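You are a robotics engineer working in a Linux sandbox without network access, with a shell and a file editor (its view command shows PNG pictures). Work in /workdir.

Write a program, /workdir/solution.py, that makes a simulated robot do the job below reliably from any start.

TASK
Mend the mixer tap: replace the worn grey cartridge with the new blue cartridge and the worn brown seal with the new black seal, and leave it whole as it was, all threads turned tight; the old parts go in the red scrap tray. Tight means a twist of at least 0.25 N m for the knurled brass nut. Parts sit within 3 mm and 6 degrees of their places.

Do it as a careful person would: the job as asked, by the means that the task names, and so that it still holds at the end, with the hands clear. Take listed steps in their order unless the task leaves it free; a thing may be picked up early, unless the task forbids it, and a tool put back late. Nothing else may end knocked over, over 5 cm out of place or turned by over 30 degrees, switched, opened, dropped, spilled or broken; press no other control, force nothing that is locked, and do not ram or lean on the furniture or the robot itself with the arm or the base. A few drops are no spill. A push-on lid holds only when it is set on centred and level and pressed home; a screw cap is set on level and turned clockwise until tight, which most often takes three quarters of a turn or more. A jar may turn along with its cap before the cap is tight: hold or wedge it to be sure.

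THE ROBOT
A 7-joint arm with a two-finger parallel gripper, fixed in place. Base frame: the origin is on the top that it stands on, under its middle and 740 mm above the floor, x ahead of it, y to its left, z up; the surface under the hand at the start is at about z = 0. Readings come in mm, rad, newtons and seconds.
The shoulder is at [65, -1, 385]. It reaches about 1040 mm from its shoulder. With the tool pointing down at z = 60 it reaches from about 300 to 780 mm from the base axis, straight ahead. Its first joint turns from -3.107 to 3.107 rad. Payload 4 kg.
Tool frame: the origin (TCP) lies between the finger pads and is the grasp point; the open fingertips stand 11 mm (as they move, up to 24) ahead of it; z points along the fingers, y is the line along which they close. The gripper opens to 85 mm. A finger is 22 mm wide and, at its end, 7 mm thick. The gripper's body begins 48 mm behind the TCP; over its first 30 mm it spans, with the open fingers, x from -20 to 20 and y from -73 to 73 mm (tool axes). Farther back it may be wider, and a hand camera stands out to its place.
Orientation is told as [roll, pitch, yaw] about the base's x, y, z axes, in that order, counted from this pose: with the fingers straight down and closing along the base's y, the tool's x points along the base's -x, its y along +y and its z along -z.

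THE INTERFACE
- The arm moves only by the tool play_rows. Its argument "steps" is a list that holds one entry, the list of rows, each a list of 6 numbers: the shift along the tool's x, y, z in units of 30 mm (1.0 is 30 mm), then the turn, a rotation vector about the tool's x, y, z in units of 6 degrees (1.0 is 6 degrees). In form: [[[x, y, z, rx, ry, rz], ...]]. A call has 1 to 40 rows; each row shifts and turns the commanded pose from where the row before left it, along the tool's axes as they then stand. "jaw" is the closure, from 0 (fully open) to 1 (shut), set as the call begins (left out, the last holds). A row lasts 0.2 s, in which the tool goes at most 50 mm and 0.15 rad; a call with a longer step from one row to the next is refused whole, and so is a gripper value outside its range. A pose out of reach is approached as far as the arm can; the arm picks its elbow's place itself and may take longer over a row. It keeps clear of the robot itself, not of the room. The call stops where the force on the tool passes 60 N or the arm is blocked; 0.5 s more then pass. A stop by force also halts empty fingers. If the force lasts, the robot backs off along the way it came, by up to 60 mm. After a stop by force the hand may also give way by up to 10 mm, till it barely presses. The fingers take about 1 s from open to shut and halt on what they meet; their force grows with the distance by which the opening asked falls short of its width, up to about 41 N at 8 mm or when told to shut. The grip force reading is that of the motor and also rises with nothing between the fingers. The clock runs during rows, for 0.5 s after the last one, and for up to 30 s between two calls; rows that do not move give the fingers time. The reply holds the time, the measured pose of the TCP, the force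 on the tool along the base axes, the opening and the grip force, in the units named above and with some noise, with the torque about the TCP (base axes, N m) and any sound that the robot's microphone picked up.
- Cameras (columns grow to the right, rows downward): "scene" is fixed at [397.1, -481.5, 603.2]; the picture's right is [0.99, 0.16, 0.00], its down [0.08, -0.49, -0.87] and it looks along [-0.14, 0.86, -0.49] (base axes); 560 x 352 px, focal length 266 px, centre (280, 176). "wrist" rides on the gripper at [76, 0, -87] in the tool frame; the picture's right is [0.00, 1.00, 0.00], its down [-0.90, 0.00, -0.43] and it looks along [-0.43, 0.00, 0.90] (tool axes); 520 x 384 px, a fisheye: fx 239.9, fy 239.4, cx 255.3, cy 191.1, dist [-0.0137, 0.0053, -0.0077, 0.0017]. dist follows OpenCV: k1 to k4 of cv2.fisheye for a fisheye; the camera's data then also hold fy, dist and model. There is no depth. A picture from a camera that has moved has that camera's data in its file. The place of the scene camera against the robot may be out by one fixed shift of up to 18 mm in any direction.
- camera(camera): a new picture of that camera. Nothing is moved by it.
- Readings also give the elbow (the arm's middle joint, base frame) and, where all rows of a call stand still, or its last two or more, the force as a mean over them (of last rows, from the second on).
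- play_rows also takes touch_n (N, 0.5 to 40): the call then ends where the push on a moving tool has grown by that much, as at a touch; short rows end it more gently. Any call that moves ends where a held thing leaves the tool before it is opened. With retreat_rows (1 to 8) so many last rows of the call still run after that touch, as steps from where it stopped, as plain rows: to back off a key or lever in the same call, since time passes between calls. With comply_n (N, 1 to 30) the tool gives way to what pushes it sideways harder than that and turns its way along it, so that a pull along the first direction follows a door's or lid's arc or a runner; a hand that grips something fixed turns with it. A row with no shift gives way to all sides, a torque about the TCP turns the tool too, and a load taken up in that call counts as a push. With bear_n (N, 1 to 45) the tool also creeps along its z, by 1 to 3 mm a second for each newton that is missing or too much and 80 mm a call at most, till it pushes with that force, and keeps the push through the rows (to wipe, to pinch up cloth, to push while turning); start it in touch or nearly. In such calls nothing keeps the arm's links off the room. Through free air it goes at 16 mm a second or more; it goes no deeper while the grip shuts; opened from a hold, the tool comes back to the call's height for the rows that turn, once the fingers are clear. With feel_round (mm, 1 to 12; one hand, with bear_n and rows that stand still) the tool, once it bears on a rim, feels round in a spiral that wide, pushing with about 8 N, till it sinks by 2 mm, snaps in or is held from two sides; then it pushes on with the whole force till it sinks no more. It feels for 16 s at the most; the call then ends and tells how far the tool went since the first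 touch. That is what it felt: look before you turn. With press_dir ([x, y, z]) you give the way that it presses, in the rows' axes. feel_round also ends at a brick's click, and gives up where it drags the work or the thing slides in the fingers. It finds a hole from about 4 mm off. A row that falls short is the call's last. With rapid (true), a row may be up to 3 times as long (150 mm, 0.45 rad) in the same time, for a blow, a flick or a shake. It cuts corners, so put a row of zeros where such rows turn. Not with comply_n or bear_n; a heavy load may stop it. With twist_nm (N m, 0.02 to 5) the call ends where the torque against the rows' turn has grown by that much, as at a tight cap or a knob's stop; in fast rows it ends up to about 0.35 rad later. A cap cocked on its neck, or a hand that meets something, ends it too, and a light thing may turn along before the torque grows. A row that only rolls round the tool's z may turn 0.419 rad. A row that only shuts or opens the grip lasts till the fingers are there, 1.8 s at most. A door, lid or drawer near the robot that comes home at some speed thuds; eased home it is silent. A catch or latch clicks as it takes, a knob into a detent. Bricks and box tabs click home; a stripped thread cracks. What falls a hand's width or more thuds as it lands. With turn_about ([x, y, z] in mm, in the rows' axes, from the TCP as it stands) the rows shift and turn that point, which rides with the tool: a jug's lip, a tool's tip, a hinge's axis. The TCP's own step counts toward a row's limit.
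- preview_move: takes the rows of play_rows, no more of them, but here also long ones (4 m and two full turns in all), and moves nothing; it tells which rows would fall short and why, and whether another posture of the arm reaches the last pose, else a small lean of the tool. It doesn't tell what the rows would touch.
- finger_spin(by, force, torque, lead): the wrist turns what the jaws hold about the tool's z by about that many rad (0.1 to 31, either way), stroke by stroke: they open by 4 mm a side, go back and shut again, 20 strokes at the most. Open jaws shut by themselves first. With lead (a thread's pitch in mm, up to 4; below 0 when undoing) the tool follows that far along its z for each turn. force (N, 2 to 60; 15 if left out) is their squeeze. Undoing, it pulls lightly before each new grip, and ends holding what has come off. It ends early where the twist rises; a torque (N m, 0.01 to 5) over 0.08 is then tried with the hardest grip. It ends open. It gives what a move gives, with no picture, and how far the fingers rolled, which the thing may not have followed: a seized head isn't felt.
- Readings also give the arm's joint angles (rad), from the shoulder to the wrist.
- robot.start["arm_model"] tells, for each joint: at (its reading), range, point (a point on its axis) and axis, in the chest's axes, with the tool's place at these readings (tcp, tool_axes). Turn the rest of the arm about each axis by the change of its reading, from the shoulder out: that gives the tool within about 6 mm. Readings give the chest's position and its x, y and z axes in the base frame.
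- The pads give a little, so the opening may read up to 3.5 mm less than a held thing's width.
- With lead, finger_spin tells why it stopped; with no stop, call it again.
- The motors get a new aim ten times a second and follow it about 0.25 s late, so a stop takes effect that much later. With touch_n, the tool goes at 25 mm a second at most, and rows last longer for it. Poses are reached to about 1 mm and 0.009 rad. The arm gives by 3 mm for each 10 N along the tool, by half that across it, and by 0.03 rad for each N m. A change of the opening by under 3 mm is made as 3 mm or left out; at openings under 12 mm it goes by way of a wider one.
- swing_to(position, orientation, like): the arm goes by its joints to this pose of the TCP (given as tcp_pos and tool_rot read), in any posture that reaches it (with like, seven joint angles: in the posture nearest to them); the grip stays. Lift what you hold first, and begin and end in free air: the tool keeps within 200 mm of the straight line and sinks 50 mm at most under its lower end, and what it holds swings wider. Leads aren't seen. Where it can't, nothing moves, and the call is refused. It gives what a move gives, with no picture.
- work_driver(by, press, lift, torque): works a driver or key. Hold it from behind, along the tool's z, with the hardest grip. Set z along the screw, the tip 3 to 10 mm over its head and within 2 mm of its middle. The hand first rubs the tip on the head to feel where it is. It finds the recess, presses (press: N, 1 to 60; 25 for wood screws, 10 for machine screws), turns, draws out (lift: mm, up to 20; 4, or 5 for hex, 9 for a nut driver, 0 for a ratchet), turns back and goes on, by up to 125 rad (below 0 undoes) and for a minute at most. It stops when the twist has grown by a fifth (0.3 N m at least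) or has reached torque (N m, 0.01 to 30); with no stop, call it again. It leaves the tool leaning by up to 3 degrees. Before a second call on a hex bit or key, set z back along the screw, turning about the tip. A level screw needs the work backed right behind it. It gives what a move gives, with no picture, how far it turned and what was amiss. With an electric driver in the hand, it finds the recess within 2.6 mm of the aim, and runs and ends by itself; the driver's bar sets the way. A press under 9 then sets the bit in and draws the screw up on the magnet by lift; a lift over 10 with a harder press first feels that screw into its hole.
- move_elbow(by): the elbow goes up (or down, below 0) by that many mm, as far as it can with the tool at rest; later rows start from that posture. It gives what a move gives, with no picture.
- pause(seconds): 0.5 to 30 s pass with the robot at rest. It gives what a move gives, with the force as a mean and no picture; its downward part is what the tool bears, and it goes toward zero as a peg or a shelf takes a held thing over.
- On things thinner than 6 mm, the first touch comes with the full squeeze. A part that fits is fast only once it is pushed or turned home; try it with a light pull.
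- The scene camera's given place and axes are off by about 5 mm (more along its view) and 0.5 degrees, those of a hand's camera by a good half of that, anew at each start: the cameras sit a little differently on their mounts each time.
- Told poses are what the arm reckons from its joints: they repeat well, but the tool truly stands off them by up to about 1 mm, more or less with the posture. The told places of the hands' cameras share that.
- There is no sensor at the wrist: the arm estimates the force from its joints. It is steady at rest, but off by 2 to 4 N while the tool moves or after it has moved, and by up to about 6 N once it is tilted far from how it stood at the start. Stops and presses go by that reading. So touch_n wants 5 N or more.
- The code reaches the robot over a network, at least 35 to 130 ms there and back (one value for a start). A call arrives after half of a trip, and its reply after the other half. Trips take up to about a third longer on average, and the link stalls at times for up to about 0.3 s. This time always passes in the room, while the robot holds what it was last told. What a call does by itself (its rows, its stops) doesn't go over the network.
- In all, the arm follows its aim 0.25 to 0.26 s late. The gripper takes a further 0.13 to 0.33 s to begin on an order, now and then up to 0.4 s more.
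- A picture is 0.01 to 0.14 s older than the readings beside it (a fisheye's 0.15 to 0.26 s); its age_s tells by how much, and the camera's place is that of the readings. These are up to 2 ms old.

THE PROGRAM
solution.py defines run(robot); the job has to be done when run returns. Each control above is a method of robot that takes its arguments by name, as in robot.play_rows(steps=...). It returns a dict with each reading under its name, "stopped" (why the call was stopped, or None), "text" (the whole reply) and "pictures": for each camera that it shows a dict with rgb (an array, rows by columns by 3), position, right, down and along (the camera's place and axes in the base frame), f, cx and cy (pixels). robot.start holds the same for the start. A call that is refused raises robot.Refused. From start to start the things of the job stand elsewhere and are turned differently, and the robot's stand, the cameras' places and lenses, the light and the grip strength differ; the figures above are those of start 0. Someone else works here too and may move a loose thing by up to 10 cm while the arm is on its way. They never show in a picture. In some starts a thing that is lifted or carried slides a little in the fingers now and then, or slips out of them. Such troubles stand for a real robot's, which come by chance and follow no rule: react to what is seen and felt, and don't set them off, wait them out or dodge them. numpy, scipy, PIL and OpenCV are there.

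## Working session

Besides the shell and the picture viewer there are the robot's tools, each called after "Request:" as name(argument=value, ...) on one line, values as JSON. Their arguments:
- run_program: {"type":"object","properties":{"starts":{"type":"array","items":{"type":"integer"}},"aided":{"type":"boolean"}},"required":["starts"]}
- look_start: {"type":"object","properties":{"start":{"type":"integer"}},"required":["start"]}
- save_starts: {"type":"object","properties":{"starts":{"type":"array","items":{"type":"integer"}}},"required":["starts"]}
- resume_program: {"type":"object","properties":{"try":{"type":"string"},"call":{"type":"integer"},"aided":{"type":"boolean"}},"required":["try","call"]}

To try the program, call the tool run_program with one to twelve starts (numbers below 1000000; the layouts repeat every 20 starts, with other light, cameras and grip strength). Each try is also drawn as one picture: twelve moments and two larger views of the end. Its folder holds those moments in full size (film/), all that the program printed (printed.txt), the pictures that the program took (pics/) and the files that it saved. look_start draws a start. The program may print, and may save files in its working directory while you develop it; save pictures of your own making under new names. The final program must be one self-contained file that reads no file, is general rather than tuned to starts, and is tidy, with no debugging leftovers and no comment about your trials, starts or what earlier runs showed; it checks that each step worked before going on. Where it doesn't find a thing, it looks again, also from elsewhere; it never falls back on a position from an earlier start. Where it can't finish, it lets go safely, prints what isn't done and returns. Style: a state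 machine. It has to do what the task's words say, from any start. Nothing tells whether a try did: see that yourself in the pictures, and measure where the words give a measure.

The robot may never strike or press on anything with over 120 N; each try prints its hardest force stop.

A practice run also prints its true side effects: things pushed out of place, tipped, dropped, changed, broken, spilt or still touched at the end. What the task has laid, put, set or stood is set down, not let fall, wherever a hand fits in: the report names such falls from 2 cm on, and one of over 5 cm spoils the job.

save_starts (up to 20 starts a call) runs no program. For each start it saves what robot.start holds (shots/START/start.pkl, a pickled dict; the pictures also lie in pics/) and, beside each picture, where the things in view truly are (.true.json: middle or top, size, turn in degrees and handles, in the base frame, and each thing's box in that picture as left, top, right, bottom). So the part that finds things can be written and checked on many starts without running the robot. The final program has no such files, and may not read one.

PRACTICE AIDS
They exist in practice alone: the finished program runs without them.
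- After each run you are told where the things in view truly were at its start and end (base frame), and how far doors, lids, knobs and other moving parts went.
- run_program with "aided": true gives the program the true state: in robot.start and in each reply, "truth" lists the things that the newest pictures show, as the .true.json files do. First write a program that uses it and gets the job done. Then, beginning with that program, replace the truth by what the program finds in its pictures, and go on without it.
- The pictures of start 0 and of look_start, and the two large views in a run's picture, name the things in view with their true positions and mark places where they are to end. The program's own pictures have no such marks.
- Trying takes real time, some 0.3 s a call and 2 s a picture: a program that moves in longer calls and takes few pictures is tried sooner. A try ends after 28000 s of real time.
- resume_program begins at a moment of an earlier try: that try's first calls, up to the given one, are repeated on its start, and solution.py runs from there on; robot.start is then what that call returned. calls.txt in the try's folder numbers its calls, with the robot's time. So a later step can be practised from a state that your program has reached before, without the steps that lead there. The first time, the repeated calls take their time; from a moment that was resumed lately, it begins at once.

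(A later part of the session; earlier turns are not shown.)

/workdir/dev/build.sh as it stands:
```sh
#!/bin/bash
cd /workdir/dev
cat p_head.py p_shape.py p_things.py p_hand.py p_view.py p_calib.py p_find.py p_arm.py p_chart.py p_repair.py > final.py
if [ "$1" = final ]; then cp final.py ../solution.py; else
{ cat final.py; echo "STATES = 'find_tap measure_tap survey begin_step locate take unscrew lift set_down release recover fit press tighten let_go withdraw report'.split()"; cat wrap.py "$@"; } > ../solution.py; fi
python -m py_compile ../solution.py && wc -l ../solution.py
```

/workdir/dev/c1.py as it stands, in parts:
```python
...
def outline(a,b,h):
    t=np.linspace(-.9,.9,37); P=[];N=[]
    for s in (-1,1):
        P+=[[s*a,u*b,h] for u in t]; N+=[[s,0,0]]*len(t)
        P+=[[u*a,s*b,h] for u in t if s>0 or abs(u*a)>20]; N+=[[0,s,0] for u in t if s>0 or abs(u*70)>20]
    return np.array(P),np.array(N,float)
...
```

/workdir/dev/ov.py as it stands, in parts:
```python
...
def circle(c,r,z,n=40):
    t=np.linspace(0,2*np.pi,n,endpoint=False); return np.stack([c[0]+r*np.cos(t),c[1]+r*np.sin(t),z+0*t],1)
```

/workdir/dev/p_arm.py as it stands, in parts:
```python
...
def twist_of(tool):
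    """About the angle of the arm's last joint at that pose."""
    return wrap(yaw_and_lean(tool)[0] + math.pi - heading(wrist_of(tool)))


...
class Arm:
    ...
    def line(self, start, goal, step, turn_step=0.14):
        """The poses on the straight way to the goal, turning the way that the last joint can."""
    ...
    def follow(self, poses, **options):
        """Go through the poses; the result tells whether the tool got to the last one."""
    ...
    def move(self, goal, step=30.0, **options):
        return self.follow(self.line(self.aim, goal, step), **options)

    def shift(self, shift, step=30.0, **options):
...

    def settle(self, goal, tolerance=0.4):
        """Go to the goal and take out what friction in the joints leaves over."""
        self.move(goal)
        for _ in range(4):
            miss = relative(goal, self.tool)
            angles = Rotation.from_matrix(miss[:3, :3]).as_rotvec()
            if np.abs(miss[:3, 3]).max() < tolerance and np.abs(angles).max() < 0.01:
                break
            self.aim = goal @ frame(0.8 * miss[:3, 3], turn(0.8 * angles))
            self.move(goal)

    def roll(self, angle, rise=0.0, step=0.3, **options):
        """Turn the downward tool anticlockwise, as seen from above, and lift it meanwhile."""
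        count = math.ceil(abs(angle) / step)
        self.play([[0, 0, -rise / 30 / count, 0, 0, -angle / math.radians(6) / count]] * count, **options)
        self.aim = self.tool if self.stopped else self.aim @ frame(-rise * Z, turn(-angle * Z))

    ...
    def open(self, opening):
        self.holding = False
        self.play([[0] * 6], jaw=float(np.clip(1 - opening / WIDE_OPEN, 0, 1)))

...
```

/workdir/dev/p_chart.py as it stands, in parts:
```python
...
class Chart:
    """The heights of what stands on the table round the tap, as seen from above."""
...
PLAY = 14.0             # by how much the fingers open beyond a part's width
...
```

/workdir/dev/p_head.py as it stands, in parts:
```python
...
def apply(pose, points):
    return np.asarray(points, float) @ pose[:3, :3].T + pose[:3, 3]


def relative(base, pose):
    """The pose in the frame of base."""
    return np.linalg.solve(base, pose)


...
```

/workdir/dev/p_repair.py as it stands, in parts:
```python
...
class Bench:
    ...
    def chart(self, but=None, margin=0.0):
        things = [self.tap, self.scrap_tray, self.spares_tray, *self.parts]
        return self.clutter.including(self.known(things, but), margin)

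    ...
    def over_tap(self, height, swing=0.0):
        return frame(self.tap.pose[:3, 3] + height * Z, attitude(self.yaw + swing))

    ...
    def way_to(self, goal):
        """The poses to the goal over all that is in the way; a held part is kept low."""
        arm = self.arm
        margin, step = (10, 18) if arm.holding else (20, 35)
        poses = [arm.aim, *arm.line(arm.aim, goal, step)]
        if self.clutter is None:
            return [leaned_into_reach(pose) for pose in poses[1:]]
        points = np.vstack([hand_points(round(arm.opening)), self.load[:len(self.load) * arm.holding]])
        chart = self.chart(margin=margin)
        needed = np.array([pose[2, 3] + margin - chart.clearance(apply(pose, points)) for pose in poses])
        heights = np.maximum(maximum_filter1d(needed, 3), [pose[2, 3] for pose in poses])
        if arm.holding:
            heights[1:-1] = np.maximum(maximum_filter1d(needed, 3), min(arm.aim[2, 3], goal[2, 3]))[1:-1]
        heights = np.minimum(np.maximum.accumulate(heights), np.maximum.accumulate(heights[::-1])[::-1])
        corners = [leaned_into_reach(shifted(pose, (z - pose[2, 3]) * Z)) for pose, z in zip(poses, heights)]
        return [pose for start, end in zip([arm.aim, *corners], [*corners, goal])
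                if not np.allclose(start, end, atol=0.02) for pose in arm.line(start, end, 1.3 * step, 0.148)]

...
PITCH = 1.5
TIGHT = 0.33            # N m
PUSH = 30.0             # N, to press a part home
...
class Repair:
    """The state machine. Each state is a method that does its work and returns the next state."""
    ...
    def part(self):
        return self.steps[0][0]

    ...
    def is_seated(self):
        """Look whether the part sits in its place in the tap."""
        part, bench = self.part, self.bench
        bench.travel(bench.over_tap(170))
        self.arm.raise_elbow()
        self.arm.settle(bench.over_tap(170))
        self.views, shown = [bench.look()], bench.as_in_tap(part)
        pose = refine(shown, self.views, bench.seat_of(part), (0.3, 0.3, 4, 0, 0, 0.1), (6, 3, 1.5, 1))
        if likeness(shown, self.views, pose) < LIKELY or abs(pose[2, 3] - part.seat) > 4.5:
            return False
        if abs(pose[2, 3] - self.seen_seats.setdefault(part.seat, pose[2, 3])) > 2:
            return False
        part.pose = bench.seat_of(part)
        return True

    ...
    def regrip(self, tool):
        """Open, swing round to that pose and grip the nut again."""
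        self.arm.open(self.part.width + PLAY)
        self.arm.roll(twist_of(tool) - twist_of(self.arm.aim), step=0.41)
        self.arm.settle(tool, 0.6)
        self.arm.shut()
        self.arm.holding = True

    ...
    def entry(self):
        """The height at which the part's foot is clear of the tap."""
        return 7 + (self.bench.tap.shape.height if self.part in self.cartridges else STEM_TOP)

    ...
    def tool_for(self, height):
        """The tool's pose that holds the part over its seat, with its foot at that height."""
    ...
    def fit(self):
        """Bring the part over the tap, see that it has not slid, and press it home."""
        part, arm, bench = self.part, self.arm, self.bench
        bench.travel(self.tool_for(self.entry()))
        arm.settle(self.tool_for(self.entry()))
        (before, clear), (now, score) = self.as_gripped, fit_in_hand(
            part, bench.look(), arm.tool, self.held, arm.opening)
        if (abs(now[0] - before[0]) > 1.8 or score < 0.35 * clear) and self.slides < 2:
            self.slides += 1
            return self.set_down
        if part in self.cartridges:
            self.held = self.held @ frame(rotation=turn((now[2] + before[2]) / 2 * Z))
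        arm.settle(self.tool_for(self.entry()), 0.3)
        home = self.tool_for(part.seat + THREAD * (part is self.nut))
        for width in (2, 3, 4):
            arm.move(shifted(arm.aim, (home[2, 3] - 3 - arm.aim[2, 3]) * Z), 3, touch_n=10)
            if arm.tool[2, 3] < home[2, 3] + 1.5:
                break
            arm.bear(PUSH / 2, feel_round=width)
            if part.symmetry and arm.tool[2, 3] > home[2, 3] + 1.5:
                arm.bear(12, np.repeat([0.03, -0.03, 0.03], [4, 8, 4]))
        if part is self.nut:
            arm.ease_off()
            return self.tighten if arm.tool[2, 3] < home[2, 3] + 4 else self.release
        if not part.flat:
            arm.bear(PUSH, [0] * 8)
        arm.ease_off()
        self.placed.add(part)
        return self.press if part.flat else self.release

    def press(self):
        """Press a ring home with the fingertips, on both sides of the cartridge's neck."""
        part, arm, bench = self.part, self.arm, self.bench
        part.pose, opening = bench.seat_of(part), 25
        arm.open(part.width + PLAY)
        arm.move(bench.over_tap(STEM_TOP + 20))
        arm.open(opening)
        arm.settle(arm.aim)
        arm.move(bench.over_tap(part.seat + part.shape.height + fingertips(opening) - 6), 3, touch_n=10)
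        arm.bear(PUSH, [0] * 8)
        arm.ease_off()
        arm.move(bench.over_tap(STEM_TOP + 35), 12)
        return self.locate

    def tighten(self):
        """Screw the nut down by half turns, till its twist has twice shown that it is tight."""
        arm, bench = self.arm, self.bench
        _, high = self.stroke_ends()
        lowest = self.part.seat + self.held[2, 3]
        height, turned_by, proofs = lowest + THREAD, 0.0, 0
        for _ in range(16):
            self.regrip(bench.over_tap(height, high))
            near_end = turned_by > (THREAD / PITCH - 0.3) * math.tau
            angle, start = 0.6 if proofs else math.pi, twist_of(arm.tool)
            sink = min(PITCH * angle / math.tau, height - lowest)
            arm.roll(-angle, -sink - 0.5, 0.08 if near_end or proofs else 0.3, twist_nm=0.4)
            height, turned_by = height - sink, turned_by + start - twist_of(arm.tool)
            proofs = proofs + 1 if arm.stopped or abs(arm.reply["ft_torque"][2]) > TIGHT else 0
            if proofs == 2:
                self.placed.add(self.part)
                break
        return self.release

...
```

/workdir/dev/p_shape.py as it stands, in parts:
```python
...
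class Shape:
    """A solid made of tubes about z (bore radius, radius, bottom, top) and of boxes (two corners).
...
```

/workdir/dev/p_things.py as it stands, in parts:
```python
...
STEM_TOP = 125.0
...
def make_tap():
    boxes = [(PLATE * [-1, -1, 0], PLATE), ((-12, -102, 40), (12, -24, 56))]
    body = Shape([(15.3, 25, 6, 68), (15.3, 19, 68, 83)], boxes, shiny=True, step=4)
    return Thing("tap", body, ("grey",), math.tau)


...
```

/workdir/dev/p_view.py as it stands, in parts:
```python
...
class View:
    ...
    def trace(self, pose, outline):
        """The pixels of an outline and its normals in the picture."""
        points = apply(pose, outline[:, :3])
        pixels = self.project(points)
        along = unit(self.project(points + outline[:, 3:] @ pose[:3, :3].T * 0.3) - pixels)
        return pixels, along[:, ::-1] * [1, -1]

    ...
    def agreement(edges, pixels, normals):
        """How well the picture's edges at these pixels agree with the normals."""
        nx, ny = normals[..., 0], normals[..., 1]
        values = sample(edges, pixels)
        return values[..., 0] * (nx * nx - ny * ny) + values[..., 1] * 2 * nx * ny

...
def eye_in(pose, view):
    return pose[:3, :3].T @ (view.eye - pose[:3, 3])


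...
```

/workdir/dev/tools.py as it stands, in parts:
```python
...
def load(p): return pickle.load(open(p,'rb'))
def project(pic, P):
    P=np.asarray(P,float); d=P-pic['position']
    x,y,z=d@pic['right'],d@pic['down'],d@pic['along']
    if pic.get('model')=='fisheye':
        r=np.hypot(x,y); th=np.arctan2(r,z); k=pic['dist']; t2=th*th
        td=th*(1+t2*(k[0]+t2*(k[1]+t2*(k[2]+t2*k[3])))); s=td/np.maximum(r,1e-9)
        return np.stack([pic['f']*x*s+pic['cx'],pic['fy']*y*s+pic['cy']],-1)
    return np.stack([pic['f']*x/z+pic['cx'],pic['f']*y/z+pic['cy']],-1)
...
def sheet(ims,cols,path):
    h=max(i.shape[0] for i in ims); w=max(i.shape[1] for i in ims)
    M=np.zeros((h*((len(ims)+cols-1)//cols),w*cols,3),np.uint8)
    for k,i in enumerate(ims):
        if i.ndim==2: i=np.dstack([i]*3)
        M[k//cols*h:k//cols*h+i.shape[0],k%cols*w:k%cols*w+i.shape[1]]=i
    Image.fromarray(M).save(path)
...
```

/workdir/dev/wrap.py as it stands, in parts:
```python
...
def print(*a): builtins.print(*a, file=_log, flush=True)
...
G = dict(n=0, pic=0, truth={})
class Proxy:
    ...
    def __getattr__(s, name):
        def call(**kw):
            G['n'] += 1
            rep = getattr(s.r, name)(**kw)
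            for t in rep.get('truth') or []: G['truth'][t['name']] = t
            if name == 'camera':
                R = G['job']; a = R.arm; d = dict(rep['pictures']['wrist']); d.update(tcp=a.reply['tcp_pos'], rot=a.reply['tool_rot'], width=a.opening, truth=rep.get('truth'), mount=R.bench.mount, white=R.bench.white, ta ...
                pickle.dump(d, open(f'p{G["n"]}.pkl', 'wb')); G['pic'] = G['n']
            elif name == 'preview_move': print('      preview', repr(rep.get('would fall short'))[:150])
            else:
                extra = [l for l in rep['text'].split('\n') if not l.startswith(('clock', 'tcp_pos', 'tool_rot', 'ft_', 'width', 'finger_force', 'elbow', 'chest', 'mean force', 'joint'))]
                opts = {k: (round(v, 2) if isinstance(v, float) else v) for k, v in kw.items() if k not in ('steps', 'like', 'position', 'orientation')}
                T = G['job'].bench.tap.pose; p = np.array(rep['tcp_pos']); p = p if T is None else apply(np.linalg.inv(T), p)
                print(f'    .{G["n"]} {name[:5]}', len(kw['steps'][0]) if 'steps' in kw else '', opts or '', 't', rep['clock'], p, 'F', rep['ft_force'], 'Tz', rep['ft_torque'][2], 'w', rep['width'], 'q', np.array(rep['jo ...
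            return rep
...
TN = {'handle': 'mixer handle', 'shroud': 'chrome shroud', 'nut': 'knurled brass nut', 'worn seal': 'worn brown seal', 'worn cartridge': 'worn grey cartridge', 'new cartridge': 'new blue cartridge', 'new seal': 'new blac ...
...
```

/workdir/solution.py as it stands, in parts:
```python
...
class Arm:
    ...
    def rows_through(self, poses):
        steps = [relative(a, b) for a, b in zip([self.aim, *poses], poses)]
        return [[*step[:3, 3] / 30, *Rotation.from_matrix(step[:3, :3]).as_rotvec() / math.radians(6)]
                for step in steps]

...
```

```bash
cd /workdir/dev; cat > sim.py <<'EOF'
"""offline: rebuild a Repair object from a run's saved state, without a robot"""
import pickle, math, sys, time, os, glob
import numpy as np, cv2
from tools import load, sheet
for f in 'p_head p_shape p_things p_hand p_view p_calib p_find p_arm p_chart p_repair'.split(): exec(compile(open(f+'.py').read(),f,'exec'))
np.set_printoptions(precision=2,suppress=True,linewidth=200)
cv2.setNumThreads(1)
class Fake:
    Refused=KeyError
    def __init__(s,p): s.start=dict(tcp_pos=p['tcp'],tool_rot=p['rot'],width=p['width'],pictures={'wrist':p},stopped=None); s.start['joint angles']=[0]*7
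def job(d,left,pic):
    p=load(f'../runs/{d}/p{pic}.pkl'); R=Repair(Fake(p)); S=load(f'../runs/{d}/state{left}.pkl'); b=R.bench
    b.mount,b.white,b.yaw=S['mount'],S['white'],S['yaw']
    for t,q in zip((b.tap,b.scrap_tray,b.spares_tray,*b.parts),S['poses']): t.pose=q
    b.clutter=Chart(b.tap.place); b.clutter.heights=np.load(f'../runs/{d}/clutter.npy').astype(np.float32)
    R.steps=R.steps[len(R.steps)-left:]; R.d=d; R.arm.reply['joint angles'][6]=twist_of(R.arm.aim)
    return R
def look(R,pic,hide=()):
    p=load(f'../runs/{R.d}/p{pic}.pkl'); R.arm.reply.update(tcp_pos=p['tcp'],tool_rot=p['rot'],width=p['width']); R.arm.aim=R.arm.tool; R.arm.reply['joint angles'][6]=twist_of(R.arm.aim)
    R.arm.picture=lambda:p
    v=R.bench.look(hide=hide); v.pic=p; v.tool=R.arm.tool; return v
def zoom(v,centre,half,s,curves=(),img=None):
    q=v.project(np.array(centre,float)); x0,y0=(q-half).round().astype(int)
    M=np.array([[1/s,0,x0+.5/s-.5],[0,1/s,y0+.5/s-.5]]); im=cv2.warpAffine(v.pic['rgb'] if img is None else img,M,(int(2*half*s),int(2*half*s)),flags=cv2.INTER_CUBIC|cv2.WARP_INVERSE_MAP)
    for P,col in curves:
        for u in (v.project(P)-[x0,y0]+.5)*s-.5: cv2.circle(im,(int(round(u[0]*8)),int(round(u[1]*8))),7,col,-1,cv2.LINE_AA,3)
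    return im
def draw(v,shape,pose,half=45,s=3,mid=None):
    o=shape.outline(eye_in(pose,v)); c=apply(pose,(shape.hull.min(0)+shape.hull.max(0))/2) if mid is None else mid
    return zoom(v,c,half,s,[(apply(pose,o[:,:3]),(255,0,255))])
from multiprocessing import Pool
def pmap(f,jobs):
    with Pool(2) as P: return [r for r in P.map(f,jobs,1) if r is not None]
EOF
cat > u1.py <<'EOF'
from sim import *
R=job('020_start1',3,628); b=R.bench; a=R.arm; part=R.part
R.held=relative(a.tool,part.pose); b.load=apply(R.held,part.shape.hull); a.holding=True; part.pose=None
for p in b.way_to(R.tool_for(R.entry())): print(relative(b.tap.pose,p@R.held)[:3,3])
H=b.chart().heights; sheet([np.clip(H*2,0,255).astype(np.uint8)],1,'/tmp/a.png')
for k in (628,636):
    p=load(f'../runs/020_start1/p{k}.pkl'); print([t for t in p['truth'] if 'handle' in t['name']])
EOF
python u1.py
```

```text
[  -0.84 -148.87   10.  ]
[  -0.82 -144.74   28.67]
[  -0.8  -140.6    47.34]
[  -0.77 -136.47   66.01]
[  -0.7  -124.06   66.01]
[  -0.63 -111.65   66.01]
[ -0.56 -99.25  66.02]
[ -0.48 -86.84  66.02]
[ -0.41 -74.44  66.02]
[ -0.39 -70.3   82.02]
[ -0.36 -66.17  98.01]
[ -0.34 -62.03 114.01]
[ -0.27 -49.62 117.01]
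[ -0.19 -37.22 135.02]
[ -0.12 -24.81 135.02]
[ -0.05 -12.41 135.02]
[  0.02  -0.   135.02]
[  0.02  -0.   132.  ]
[{'name': 'mixer handle', 'centre': [507.0, 105.0, 13.0], 'size': [42.0, 104.0, 25.0], 'yaw': 2.0, 'tilt': 0, 'foot_top_z': [0.0, 25.0]}]
[{'name': 'mixer handle', 'centre': [508.0, 263.0, 179.0], 'size': [42.0, 104.0, 25.0], 'yaw': 4.0, 'tilt': 70, 'foot_top_z': [123.0, 235.0]}]
```

View /tmp/a.png

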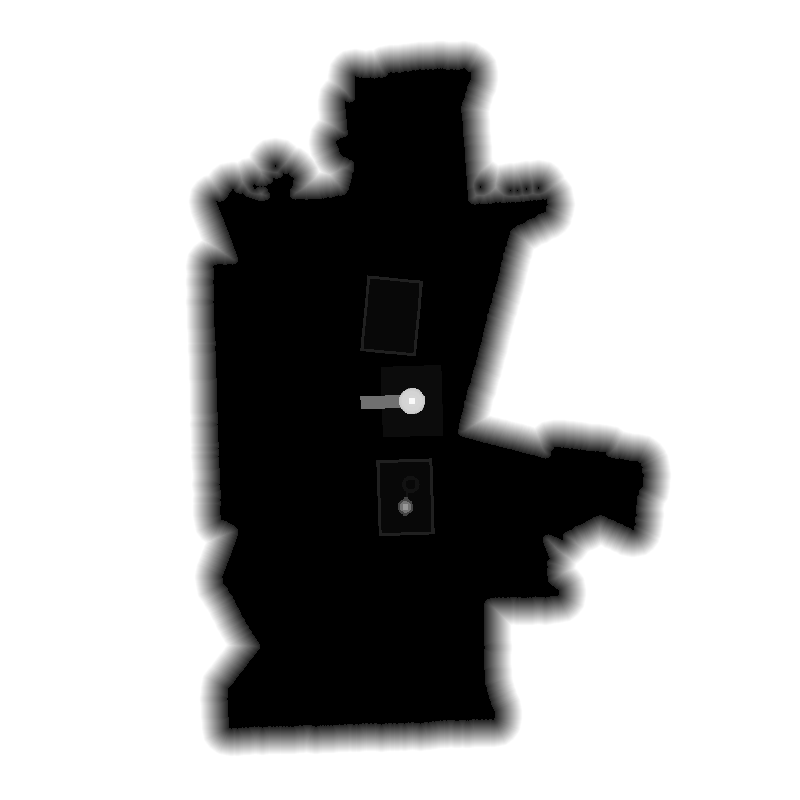

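```bash
cd /workdir/dev; cat > u2.py <<'EOF'
from sim import *
R=job('020_start1',3,628); b=R.bench; a=R.arm; part=R.part
R.held=relative(a.tool,part.pose); b.load=apply(R.held,part.shape.hull); a.holding=True; part.pose=None
rows=np.round(a.rows_through(b.way_to(R.tool_for(R.entry()))),4).tolist()
open('../solution.py','w').write(f'''
import pickle
ROWS={rows}
def run(robot):
    for a,b in ((0,4),(4,9),(9,12),(12,14),(14,18)):
        r=robot.play_rows(steps=[ROWS[a:b]]); c=robot.camera(camera="wrist")
        pickle.dump(c["pictures"]["wrist"],open(f"p{{b}}.pkl","wb"))
        print(b,r["clock"],r["tcp_pos"],r["width"],r["finger_force"],r["stopped"],[(t["centre"],t["tilt"],t["foot_top_z"]) for t in c["truth"] if "handle" in t["name"]])
''')
EOF
python u2.py
```

```text
(no output)
```

Request:
resume_program(try="020_start1", call=628, aided=true)

```text
start 1: the program ran to its end; ended at 851 s after 10 calls; force stops 0; side effects: wj tap lever is still touched; picture: runs/021_start1/film.png
truly, at the start (base frame, mm): new blue cartridge middle [362.0, 241.0, 40.0], turned -6.0 degrees; new black seal middle [304.0, 247.0, 8.0], turned -6.0 degrees; chrome shroud middle [502.0, 285.0, 87.0], turned 2.0 degrees; mixer handle middle [503.0, 254.0, 119.0], turned 2.0 degrees; red scrap tray top [693.0, 271.0, 4.0], turned 2.0 degrees; tap leaflet middle [395.0, 521.0, 133.0], turned -15.0 degrees; spares tray middle [332.0, 244.0, 8.0], turned -6.0 degrees
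truly, at the end (base frame, mm): new blue cartridge middle [503.0, 286.0, 89.0], turned 2.0 degrees; chrome shroud middle [502.0, 285.0, 87.0], turned 1.0 degrees; mixer handle middle [509.0, 260.0, 181.0], turned 5.0 degrees; worn grey cartridge middle [714.0, 272.0, 40.0], turned -2.0 degrees; worn brown seal middle [670.0, 283.0, 8.0], turned -1.0 degrees; red scrap tray top [695.0, 271.0, 4.0], turned 2.0 degrees; spares tray middle [332.0, 244.0, 8.0], turned -6.0 degrees; red scrap tray middle [695.0, 271.0, 8.0], turned 2.0 degrees; tap leaflet middle [395.0, 521.0, 133.0], turned -15.0 degrees
4 844.3 [504.8, 148.5, 89.4] 42.0 41.1 None [([506.0, 117.0, 77.0], 0, [64.0, 89.0])]
9 845.9 [502.9, 212.2, 92.1] 40.8 37.9 None [([510.0, 188.0, 117.0], 72, [61.0, 173.0])]
12 847.2 [502.2, 222.7, 138.3] 40.8 38.2 None [([509.0, 198.0, 163.0], 72, [107.0, 219.0])]
14 849.0 [502.7, 247.5, 159.7] 40.8 37.6 None [([510.0, 223.0, 185.0], 72, [128.0, 241.0])]
18 850.5 [502.0, 284.9, 155.9] 40.8 37.3 None [([509.0, 261.0, 181.0], 72, [125.0, 237.0])]
```

```bash
cd /workdir/dev; cat > u3.py <<'EOF'
from sim import *
R=job('020_start1',3,628); b=R.bench
ims=[]
for k in (656,653,234,300,348,22,25,29):
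    v=look(R,k); ims.append(draw(v,b.tap.shape,b.tap.pose,75,2.6,apply(b.tap.pose,[0,-45,45])))
sheet(ims,4,'/tmp/a.png')
EOF
python u3.py
```

```text
(no output)
```

View /tmp/a.png

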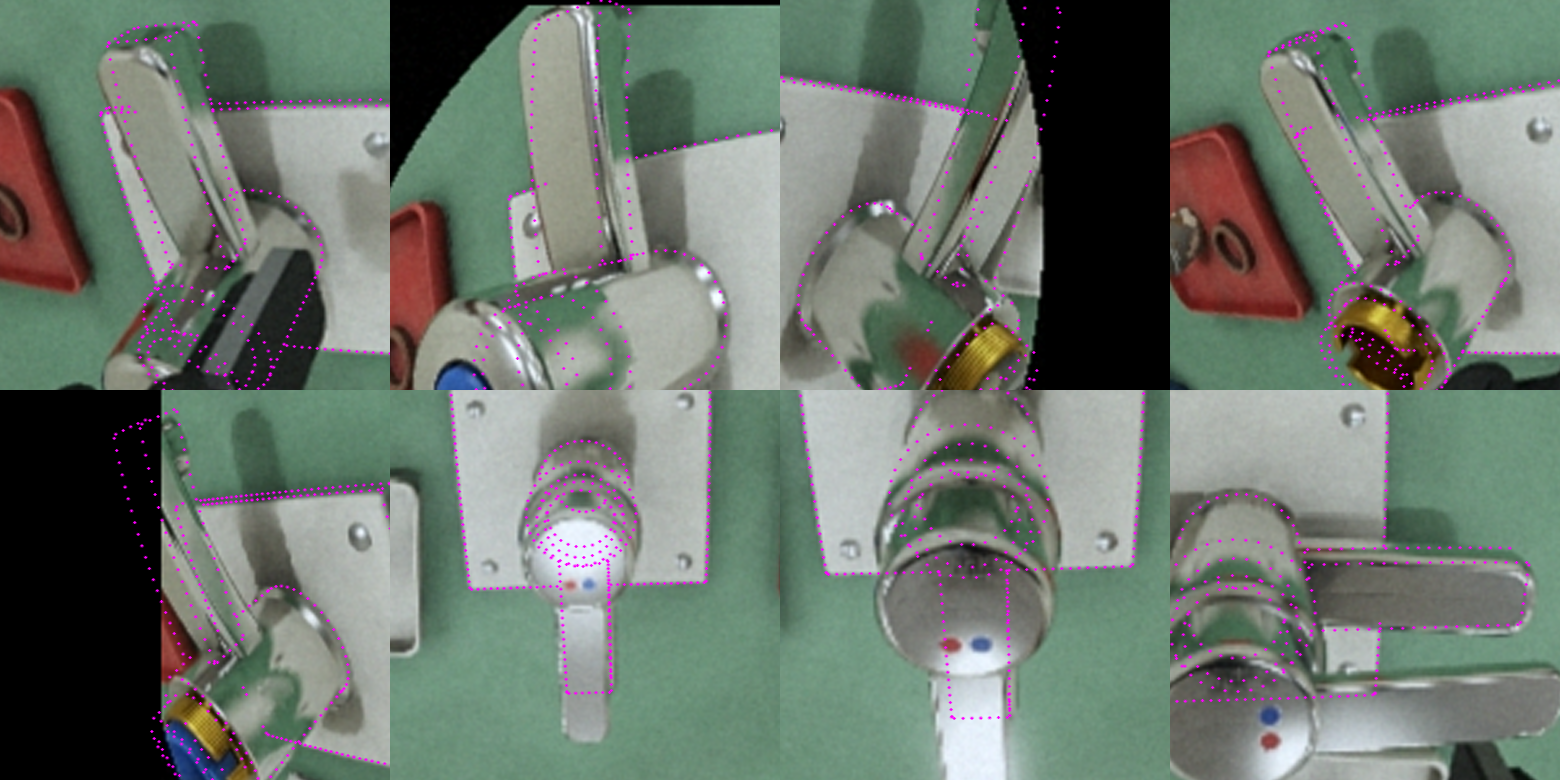

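```bash
cd /workdir/dev; cat > u3.py <<'EOF'
from sim import *
R=job('020_start1',3,628); b=R.bench
V=[look(R,k) for k in (656,653,234,300,29,18,636,644,286,650)]
best=[]
for top in np.arange(54,70,1.):
  for w in (10,11,12,13):
    o=np.array([[s*w,y,top,0,1,0] for s in (-1,1) for y in np.arange(-90,-30,3.)])
    sc=0
    for v in V:
        p,n=v.trace(b.tap.pose,o); sc+=v.agreement(v.edges,p,n).mean()
    best.append((sc/len(V),top,w))
print(sorted(best)[::-1][:6])
sh=Shape(boxes=[((-12,-102,48),(12,-24,64))])
sheet([draw(v,sh,b.tap.pose,75,2.6,apply(b.tap.pose,[0,-45,45])) for v in V[:8]],4,'/tmp/a.png')
EOF
python u3.py
```

```text
[(np.float64(0.34436473387197875), np.float64(56.0), 13), (np.float64(0.3378911534594091), np.float64(55.0), 13), (np.float64(0.32135165034548063), np.float64(57.0), 13), (np.float64(0.3196940986686597), np.float64(54.0), 13), (np.float64(0.3085987601125581), np.float64(56.0), 11), (np.float64(0.30507614960898344), np.float64(58.0), 13)]
```

View /tmp/a.png

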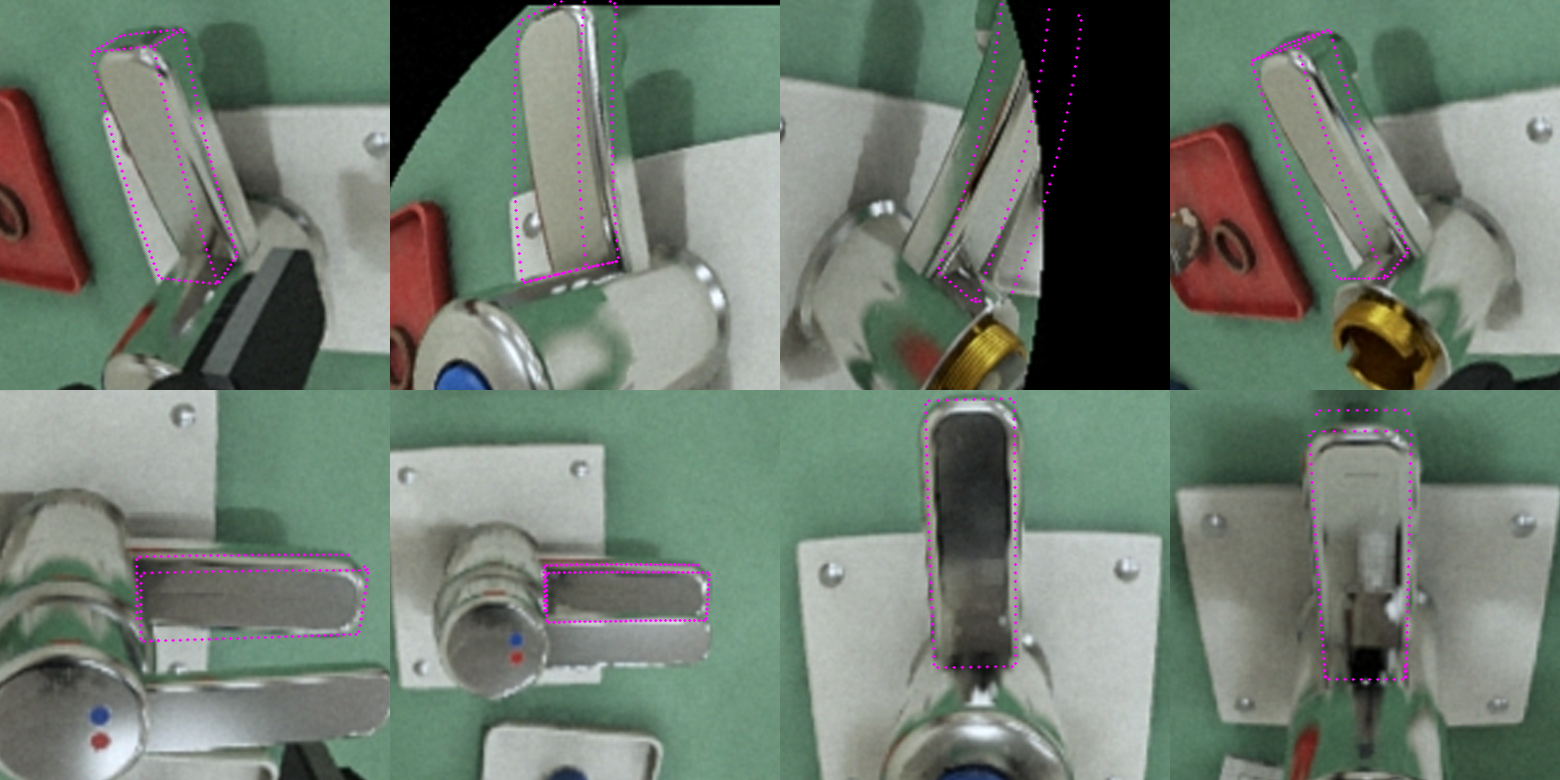

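```bash
cd /workdir/dev; cat > ed.py <<'EOF'
def rep(f,*pairs):
    s=open(f).read()
    for a,b in zip(pairs[::2],pairs[1::2]):
        assert s.count(a)==1,(f,s.count(a),a)
        s=s.replace(a,b)
    open(f,'w').write(s)
EOF
python - <<'EOF'
from ed import rep
rep('p_things.py','((-12, -102, 40), (12, -24, 56))','((-13, -102, 42), (13, -24, 62))')
rep('p_arm.py','count = math.ceil(abs(angle) / step)','count = max(1, math.ceil(abs(angle) / step))',
'''        return self.follow(self.line(self.aim, goal, step), **options)
''','''        """Go straight to the goal; a part that is left behind on purpose does not end the move."""
        arrived = self.follow(self.line(self.aim, goal, step), **options)
        if "left the tool" in self.stopped:
            arrived = self.follow(self.line(self.aim, goal, step), **options)
        return arrived
''',
'''        self.move(goal)
        for _ in range(4):''','''        if not np.allclose(goal, self.aim, atol=1e-3):
            self.move(goal)
        for _ in range(4):''',
'def settle(self, goal, tolerance=0.4)','def settle(self, goal, tolerance=0.9)')
rep('p_repair.py','(10, 18) if arm.holding','(16, 18) if arm.holding',
'''        self.arm.settle(bench.over_tap(170))
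''','',
'self.arm.settle(tool, 0.6)','self.arm.settle(tool)',
'''        arm.settle(self.tool_for(self.entry()))
''','',
'arm.settle(self.tool_for(self.entry()), 0.3)','arm.settle(self.tool_for(self.entry()), 0.45)',
'''        self.arm.open(self.part.width + PLAY)
        self.arm.roll(''','''        if self.arm.holding:
            self.arm.open(self.part.width + PLAY)
        self.arm.roll(''',
'twist_nm=0.4)','twist_nm=0.5)',
'''            proofs = proofs + 1 if arm.stopped or abs(arm.reply["ft_torque"][2]) > TIGHT else 0
''','''            loaded = arm.reply["ft_torque"][2]
            arm.open(self.part.width + PLAY)
            proofs += arm.reply["ft_torque"][2] - loaded > TIGHT
''','TIGHT = 0.33 ','TIGHT = 0.3  ',
'''        arm.open(part.width + PLAY)
        arm.move(bench.over_tap(STEM_TOP + 20))''','''        arm.open(part.width + PLAY)
        arm.aim = arm.tool
        arm.move(bench.over_tap(STEM_TOP + 20))''')
rep('wrap.py',"'t', rep['clock'], p, 'F',","'t', rep['clock'], p, f\"L{math.degrees(math.hypot(*rep['tool_rot'][:2])):.1f}\", 'F',",
"x[:130]","x[:70]",
"; G['pic'] = G['n']\n","""; G['pic'] = G['n']
                for t in rep.get('truth') or []:
                    if R.steps and R.bench.clutter is not None and t['name'] == TN.get(R.part.name, R.part.name): print('    T', apply(np.linalg.inv(R.bench.tap.pose), t['centre']), 'tilt', t['tilt'], 'yaw', t['yaw'], t['foot_top_z'])
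""")
EOF
./build.sh
```

```text
1668 ../solution.py
```

Request:
run_program(starts=[0,2,3,4,5,6,7,8,9,10,11,15], aided=true)

```text
start 0: the program ran to its end; ended at 712 s after 496 calls; force stops 0; side effects: none; picture: runs/022_start0/film.png
truly, at the start (base frame, mm): new blue cartridge middle [293.0, 247.0, 40.0], turned 29.0 degrees; new black seal middle [242.0, 219.0, 8.0], turned 29.0 degrees; chrome shroud middle [327.0, 449.0, 87.0], turned 41.0 degrees; mixer handle middle [348.0, 425.0, 119.0], turned 41.0 degrees; red scrap tray top [485.0, 557.0, 4.0], turned 41.0 degrees; tap leaflet middle [233.0, 643.0, 133.0], turned 26.0 degrees
truly, at the end (base frame, mm): chrome shroud middle [328.0, 449.0, 87.0], turned 41.0 degrees; mixer handle middle [348.0, 425.0, 119.0], turned 40.0 degrees; worn grey cartridge middle [509.0, 547.0, 40.0], turned 40.0 degrees; worn brown seal middle [465.0, 560.0, 20.0], turned -49.0 degrees; red scrap tray top [486.0, 559.0, 4.0], turned 41.0 degrees; red scrap tray middle [486.0, 559.0, 8.0], turned 41.0 degrees; tap leaflet middle [233.0, 643.0, 133.0], turned 26.0 degrees
left 0

start 2: the program ran to its end; ended at 2749 s after 1640 calls; force stops 0; side effects: none; picture: runs/022_start2/film.png
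truly, at the start (base frame, mm): new blue cartridge middle [382.0, -116.0, 40.0], turned -40.0 degrees; new black seal middle [337.0, -79.0, 8.0], turned -40.0 degrees; chrome shroud middle [571.0, -110.0, 87.0], turned -39.0 degrees; mixer handle middle [551.0, -135.0, 119.0], turned -39.0 degrees; red scrap tray top [706.0, -246.0, 4.0], turned -39.0 degrees; tap leaflet middle [661.0, 61.0, 133.0], turned -47.0 degrees; spares tray middle [359.0, -97.0, 8.0], turned -40.0 degrees; red scrap tray middle [706.0, -246.0, 8.0], turned -39.0 degrees
truly, at the end (base frame, mm): chrome shroud middle [571.0, -110.0, 87.0], turned 6.0 degrees; mixer handle middle [551.0, -135.0, 118.0], turned -39.0 degrees; worn grey cartridge middle [713.0, -268.0, 40.0], turned -40.0 degrees; worn brown seal middle [699.0, -222.0, 8.0], turned -42.0 degrees; red scrap tray middle [707.0, -246.0, 8.0], turned -39.0 degrees; tap leaflet middle [661.0, 61.0, 133.0], turned -47.0 degrees
left 0

start 3: the program ran to its end; ended at 2213 s after 1333 calls; force stops 0; side effects: none; picture: runs/022_start3/film.png
truly, at the start (base frame, mm): new blue cartridge middle [314.0, 263.0, 40.0], turned -15.0 degrees; new black seal middle [258.0, 278.0, 8.0], turned -15.0 degrees; chrome shroud middle [487.0, 213.0, 87.0], turned -7.0 degrees; mixer handle middle [483.0, 182.0, 119.0], turned -7.0 degrees; red scrap tray top [673.0, 171.0, 4.0], turned -7.0 degrees; tap leaflet middle [513.0, 449.0, 133.0], turned 0.0 degrees; spares tray middle [285.0, 271.0, 8.0], turned -15.0 degrees; red scrap tray middle [673.0, 171.0, 8.0], turned -7.0 degrees
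truly, at the end (base frame, mm): chrome shroud middle [486.0, 212.0, 87.0], turned 27.0 degrees; mixer handle middle [483.0, 182.0, 119.0], turned -6.0 degrees; worn grey cartridge middle [690.0, 157.0, 40.0], turned -8.0 degrees; worn brown seal middle [653.0, 185.0, 8.0], turned -10.0 degrees; red scrap tray top [673.0, 171.0, 4.0], turned -7.0 degrees; red scrap tray middle [673.0, 171.0, 8.0], turned -7.0 degrees; tap leaflet middle [513.0, 449.0, 133.0], turned 0.0 degrees
left 0

start 4: the program ran to its end; ended at 401 s after 263 calls; force stops 0; side effects: wj spares is still touched; wj tap seal is still touched; picture: runs/022_start4/film.png
truly, at the start (base frame, mm): new blue cartridge middle [610.0, 397.0, 40.0], turned -137.0 degrees; new black seal middle [652.0, 437.0, 8.0], turned -137.0 degrees; chrome shroud middle [526.0, 194.0, 87.0], turned -131.0 degrees; mixer handle middle [503.0, 215.0, 119.0], turned -131.0 degrees; red scrap tray top [386.0, 65.0, 4.0], turned -131.0 degrees
truly, at the end (base frame, mm): new blue cartridge middle [526.0, 194.0, 89.0], turned -130.0 degrees; new black seal middle [653.0, 437.0, 8.0], turned -139.0 degrees; pressure ring middle [357.0, 184.0, 4.0], turned -173.0 degrees; chrome shroud middle [489.0, 334.0, 19.0], turned -161.0 degrees; mixer handle middle [619.0, 300.0, 13.0], turned -132.0 degrees; knurled brass nut middle [395.0, 258.0, 16.0], turned -99.0 degrees; worn grey cartridge middle [383.0, 43.0, 40.0], turned -131.0 degrees; worn brown seal middle [411.0, 73.0, 8.0], turned -131.0 degrees; red scrap tray top [386.0, 65.0, 4.0], turned -131.0 degrees; spares tray middle [630.0, 425.0, 8.0], turned -137.0 degrees; tap leaflet middle [759.0, 108.0, 133.0], turned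 -142.0 degrees; basin mixer box middle [1046.0, 389.0, 30.0], turned -128.0 degrees
crash
left 7

start 5: the program ran to its end; ended at 1540 s after 963 calls; force stops 0; side effects: none; picture: runs/022_start5/film.png
truly, at the start (base frame, mm): new blue cartridge middle [386.0, 47.0, 40.0], turned -29.0 degrees; new black seal middle [336.0, 75.0, 8.0], turned -29.0 degrees; chrome shroud middle [506.0, 216.0, 87.0], turned 7.0 degrees; mixer handle middle [510.0, 185.0, 119.0], turned 7.0 degrees; red scrap tray top [697.0, 219.0, 4.0], turned 7.0 degrees; tap leaflet middle [543.0, 445.0, 133.0], turned 9.0 degrees; basin mixer box middle [-11.0, 417.0, 30.0], turned 10.0 degrees
truly, at the end (base frame, mm): chrome shroud middle [507.0, 216.0, 87.0], turned 7.0 degrees; mixer handle middle [510.0, 185.0, 119.0], turned 7.0 degrees; worn grey cartridge middle [719.0, 210.0, 40.0], turned 7.0 degrees; worn brown seal middle [675.0, 230.0, 8.0], turned 20.0 degrees; red scrap tray top [698.0, 219.0, 4.0], turned 7.0 degrees; red scrap tray middle [698.0, 219.0, 8.0], turned 7.0 degrees; tap leaflet middle [543.0, 445.0, 133.0], turned 9.0 degrees
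left 0

start 6: the program ran to its end; ended at 1058 s after 694 calls; force stops 0; side effects: none; picture: runs/022_start6/film.png
truly, at the start (base frame, mm): new blue cartridge middle [426.0, 22.0, 40.0], turned -30.0 degrees; new black seal middle [376.0, 51.0, 8.0], turned -30.0 degrees; chrome shroud middle [540.0, 164.0, 87.0], turned -4.0 degrees; mixer handle middle [538.0, 132.0, 119.0], turned -4.0 degrees; red scrap tray top [728.0, 131.0, 4.0], turned -4.0 degrees
truly, at the end (base frame, mm): chrome shroud middle [540.0, 164.0, 87.0], turned -4.0 degrees; mixer handle middle [539.0, 133.0, 118.0], turned -4.0 degrees; worn grey cartridge middle [746.0, 122.0, 40.0], turned -5.0 degrees; worn brown seal middle [704.0, 145.0, 8.0], turned -12.0 degrees; red scrap tray top [730.0, 131.0, 4.0], turned -4.0 degrees; red scrap tray middle [730.0, 131.0, 8.0], turned -4.0 degrees; spares tray middle [400.0, 37.0, 8.0], turned -30.0 degrees
left 0

start 7: the program ran to its end; ended at 717 s after 483 calls; force stops 0; side effects: none; picture: runs/022_start7/film.png
truly, at the start (base frame, mm): new blue cartridge middle [318.0, 236.0, 40.0], turned -13.0 degrees; new black seal middle [262.0, 249.0, 8.0], turned -13.0 degrees; chrome shroud middle [514.0, 246.0, 87.0], turned -4.0 degrees; mixer handle middle [512.0, 215.0, 119.0], turned -4.0 degrees; red scrap tray top [702.0, 214.0, 4.0], turned -4.0 degrees; tap leaflet middle [451.0, 499.0, 133.0], turned 15.0 degrees; spares tray middle [289.0, 243.0, 8.0], turned -13.0 degrees; basin mixer box middle [42.0, 538.0, 30.0], turned -1.0 degrees
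truly, at the end (base frame, mm): chrome shroud middle [515.0, 246.0, 87.0], turned 28.0 degrees; mixer handle middle [513.0, 215.0, 118.0], turned -3.0 degrees; worn grey cartridge middle [724.0, 204.0, 40.0], turned -5.0 degrees; worn brown seal middle [681.0, 230.0, 8.0], turned -7.0 degrees; red scrap tray top [703.0, 214.0, 4.0], turned -4.0 degrees; red scrap tray middle [703.0, 214.0, 8.0], turned -4.0 degrees; tap leaflet middle [451.0, 499.0, 133.0], turned 15.0 degrees
left 0

start 8: the program ran to its end; ended at 843 s after 532 calls; force stops 0; side effects: none; picture: runs/022_start8/film.png
truly, at the start (base frame, mm): new blue cartridge middle [302.0, 243.0, 40.0], turned 9.0 degrees; new black seal middle [245.0, 234.0, 8.0], turned 9.0 degrees; chrome shroud middle [352.0, 434.0, 87.0], turned 39.0 degrees; mixer handle middle [372.0, 410.0, 119.0], turned 39.0 degrees; red scrap tray top [512.0, 539.0, 4.0], turned 39.0 degrees; spares tray middle [272.0, 238.0, 8.0], turned 9.0 degrees
truly, at the end (base frame, mm): chrome shroud middle [352.0, 434.0, 87.0], turned 39.0 degrees; mixer handle middle [372.0, 410.0, 119.0], turned 39.0 degrees; worn grey cartridge middle [531.0, 528.0, 40.0], turned 39.0 degrees; worn brown seal middle [492.0, 527.0, 8.0], turned 39.0 degrees; red scrap tray top [512.0, 539.0, 4.0], turned 39.0 degrees; red scrap tray middle [512.0, 539.0, 8.0], turned 39.0 degrees
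left 0

start 9: the program ran to its end; ended at 467 s after 275 calls; force stops 0; side effects: none; picture: runs/022_start9/film.png
truly, at the start (base frame, mm): new blue cartridge middle [132.0, 354.0, 40.0], turned 9.0 degrees; new black seal middle [75.0, 345.0, 8.0], turned 9.0 degrees; chrome shroud middle [204.0, 538.0, 87.0], turned 42.0 degrees; mixer handle middle [226.0, 515.0, 119.0], turned 42.0 degrees; red scrap tray top [358.0, 651.0, 4.0], turned 42.0 degrees; basin mixer box middle [-333.0, 400.0, 30.0], turned 45.0 degrees; spares tray middle [102.0, 349.0, 8.0], turned 9.0 degrees; tap leaflet middle [69.0, 727.0, 133.0], turned 56.0 degrees
truly, at the end (base frame, mm): new blue cartridge middle [132.0, 354.0, 40.0], turned 9.0 degrees; new black seal middle [75.0, 345.0, 8.0], turned 9.0 degrees; pressure ring middle [373.0, 529.0, 4.0], turned 43.0 degrees; chrome shroud middle [312.0, 420.0, 19.0], turned 43.0 degrees; mixer handle middle [102.0, 444.0, 13.0], turned 43.0 degrees; knurled brass nut middle [240.0, 408.0, 16.0], turned 136.0 degrees; worn grey cartridge middle [204.0, 537.0, 90.0], turned 43.0 degrees; worn brown seal middle [334.0, 647.0, 8.0], turned 41.0 degrees; red scrap tray top [359.0, 653.0, 4.0], turned 42.0 degrees; spares tray middle [102.0, 349.0, 8.0], turned 9.0 degrees; basin mixer box middle [-333.0, 400.0, 30.0], turned 45.0 degrees
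left 9

start 10: the program ran to its end; ended at 467 s after 298 calls; force stops 0; side effects: none; picture: runs/022_start10/film.png
truly, at the start (base frame, mm): new blue cartridge middle [412.0, 22.0, 40.0], turned -19.0 degrees; new black seal middle [357.0, 41.0, 8.0], turned -19.0 degrees; chrome shroud middle [554.0, 164.0, 87.0], turned -6.0 degrees; mixer handle middle [551.0, 132.0, 119.0], turned -6.0 degrees; red scrap tray top [741.0, 124.0, 4.0], turned -6.0 degrees; spares tray middle [384.0, 32.0, 8.0], turned -19.0 degrees; red scrap tray middle [741.0, 124.0, 8.0], turned -6.0 degrees
truly, at the end (base frame, mm): new blue cartridge middle [554.0, 164.0, 89.0], turned -7.0 degrees; new black seal middle [357.0, 41.0, 8.0], turned -19.0 degrees; pressure ring middle [634.0, -26.0, 4.0], turned -7.0 degrees; chrome shroud middle [536.0, 4.0, 19.0], turned -6.0 degrees; mixer handle middle [451.0, 134.0, 13.0], turned 54.0 degrees; knurled brass nut middle [660.0, 32.0, 16.0], turned -4.0 degrees; worn grey cartridge middle [761.0, 133.0, 40.0], turned -7.0 degrees; red scrap tray top [742.0, 124.0, 4.0], turned -6.0 degrees; spares tray middle [384.0, 32.0, 8.0], turned -19.0 degrees
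left 7

start 11: the program ran to its end; ended at 2986 s after 1739 calls; force stops 0; side effects: none; picture: runs/022_start11/film.png
truly, at the start (base frame, mm): new blue cartridge middle [397.0, 165.0, 40.0], turned 24.0 degrees; new black seal middle [344.0, 141.0, 8.0], turned 24.0 degrees; chrome shroud middle [522.0, 253.0, 87.0], turned 0.0 degrees; mixer handle middle [523.0, 222.0, 119.0], turned 0.0 degrees; red scrap tray top [713.0, 234.0, 4.0], turned 0.0 degrees; tap leaflet middle [431.0, 508.0, 133.0], turned 18.0 degrees; spares tray middle [370.0, 153.0, 8.0], turned 24.0 degrees
truly, at the end (base frame, mm): new blue cartridge middle [523.0, 253.0, 89.0], turned -1.0 degrees; chrome shroud middle [523.0, 94.0, 19.0], turned 0.0 degrees; mixer handle middle [403.0, 252.0, 13.0], turned 30.0 degrees; knurled brass nut middle [522.0, 253.0, 85.0], turned -85.0 degrees; worn grey cartridge middle [734.0, 222.0, 40.0], turned -1.0 degrees; worn brown seal middle [694.0, 247.0, 8.0], turned -2.0 degrees; red scrap tray top [713.0, 235.0, 4.0], turned 0.0 degrees; tap leaflet middle [462.0, 503.0, 133.0], turned 20.0 degrees; spares tray middle [370.0, 153.0, 8.0], turned 24.0 degrees; red scrap tray middle [713.0, 235.0, 8.0], turned 0.0 degrees
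left 5

start 15: the program ran to its end; ended at 1159 s after 779 calls; force stops 0; side effects: none; picture: runs/022_start15/film.png
truly, at the start (base frame, mm): new blue cartridge middle [170.0, -235.0, 40.0], turned -69.0 degrees; new black seal middle [150.0, -181.0, 8.0], turned -69.0 degrees; chrome shroud middle [401.0, -294.0, 87.0], turned -51.0 degrees; mixer handle middle [376.0, -313.0, 119.0], turned -51.0 degrees; red scrap tray top [504.0, -454.0, 4.0], turned -51.0 degrees; spares tray middle [160.0, -207.0, 8.0], turned -69.0 degrees
truly, at the end (base frame, mm): new blue cartridge middle [400.0, -292.0, 96.0], turned -133.0 degrees; new black seal middle [150.0, -181.0, 8.0], turned -69.0 degrees; pressure ring middle [242.0, -320.0, 4.0], turned 39.0 degrees; chrome shroud middle [277.0, -394.0, 19.0], turned -51.0 degrees; mixer handle middle [306.0, -241.0, 13.0], turned 7.0 degrees; knurled brass nut middle [383.0, -462.0, 16.0], turned -48.0 degrees; worn grey cartridge middle [514.0, -461.0, 40.0], turned -49.0 degrees; worn brown seal middle [512.0, -422.0, 21.0], turned 39.0 degrees; red scrap tray top [504.0, -455.0, 4.0], turned -51.0 degrees
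left 8
```

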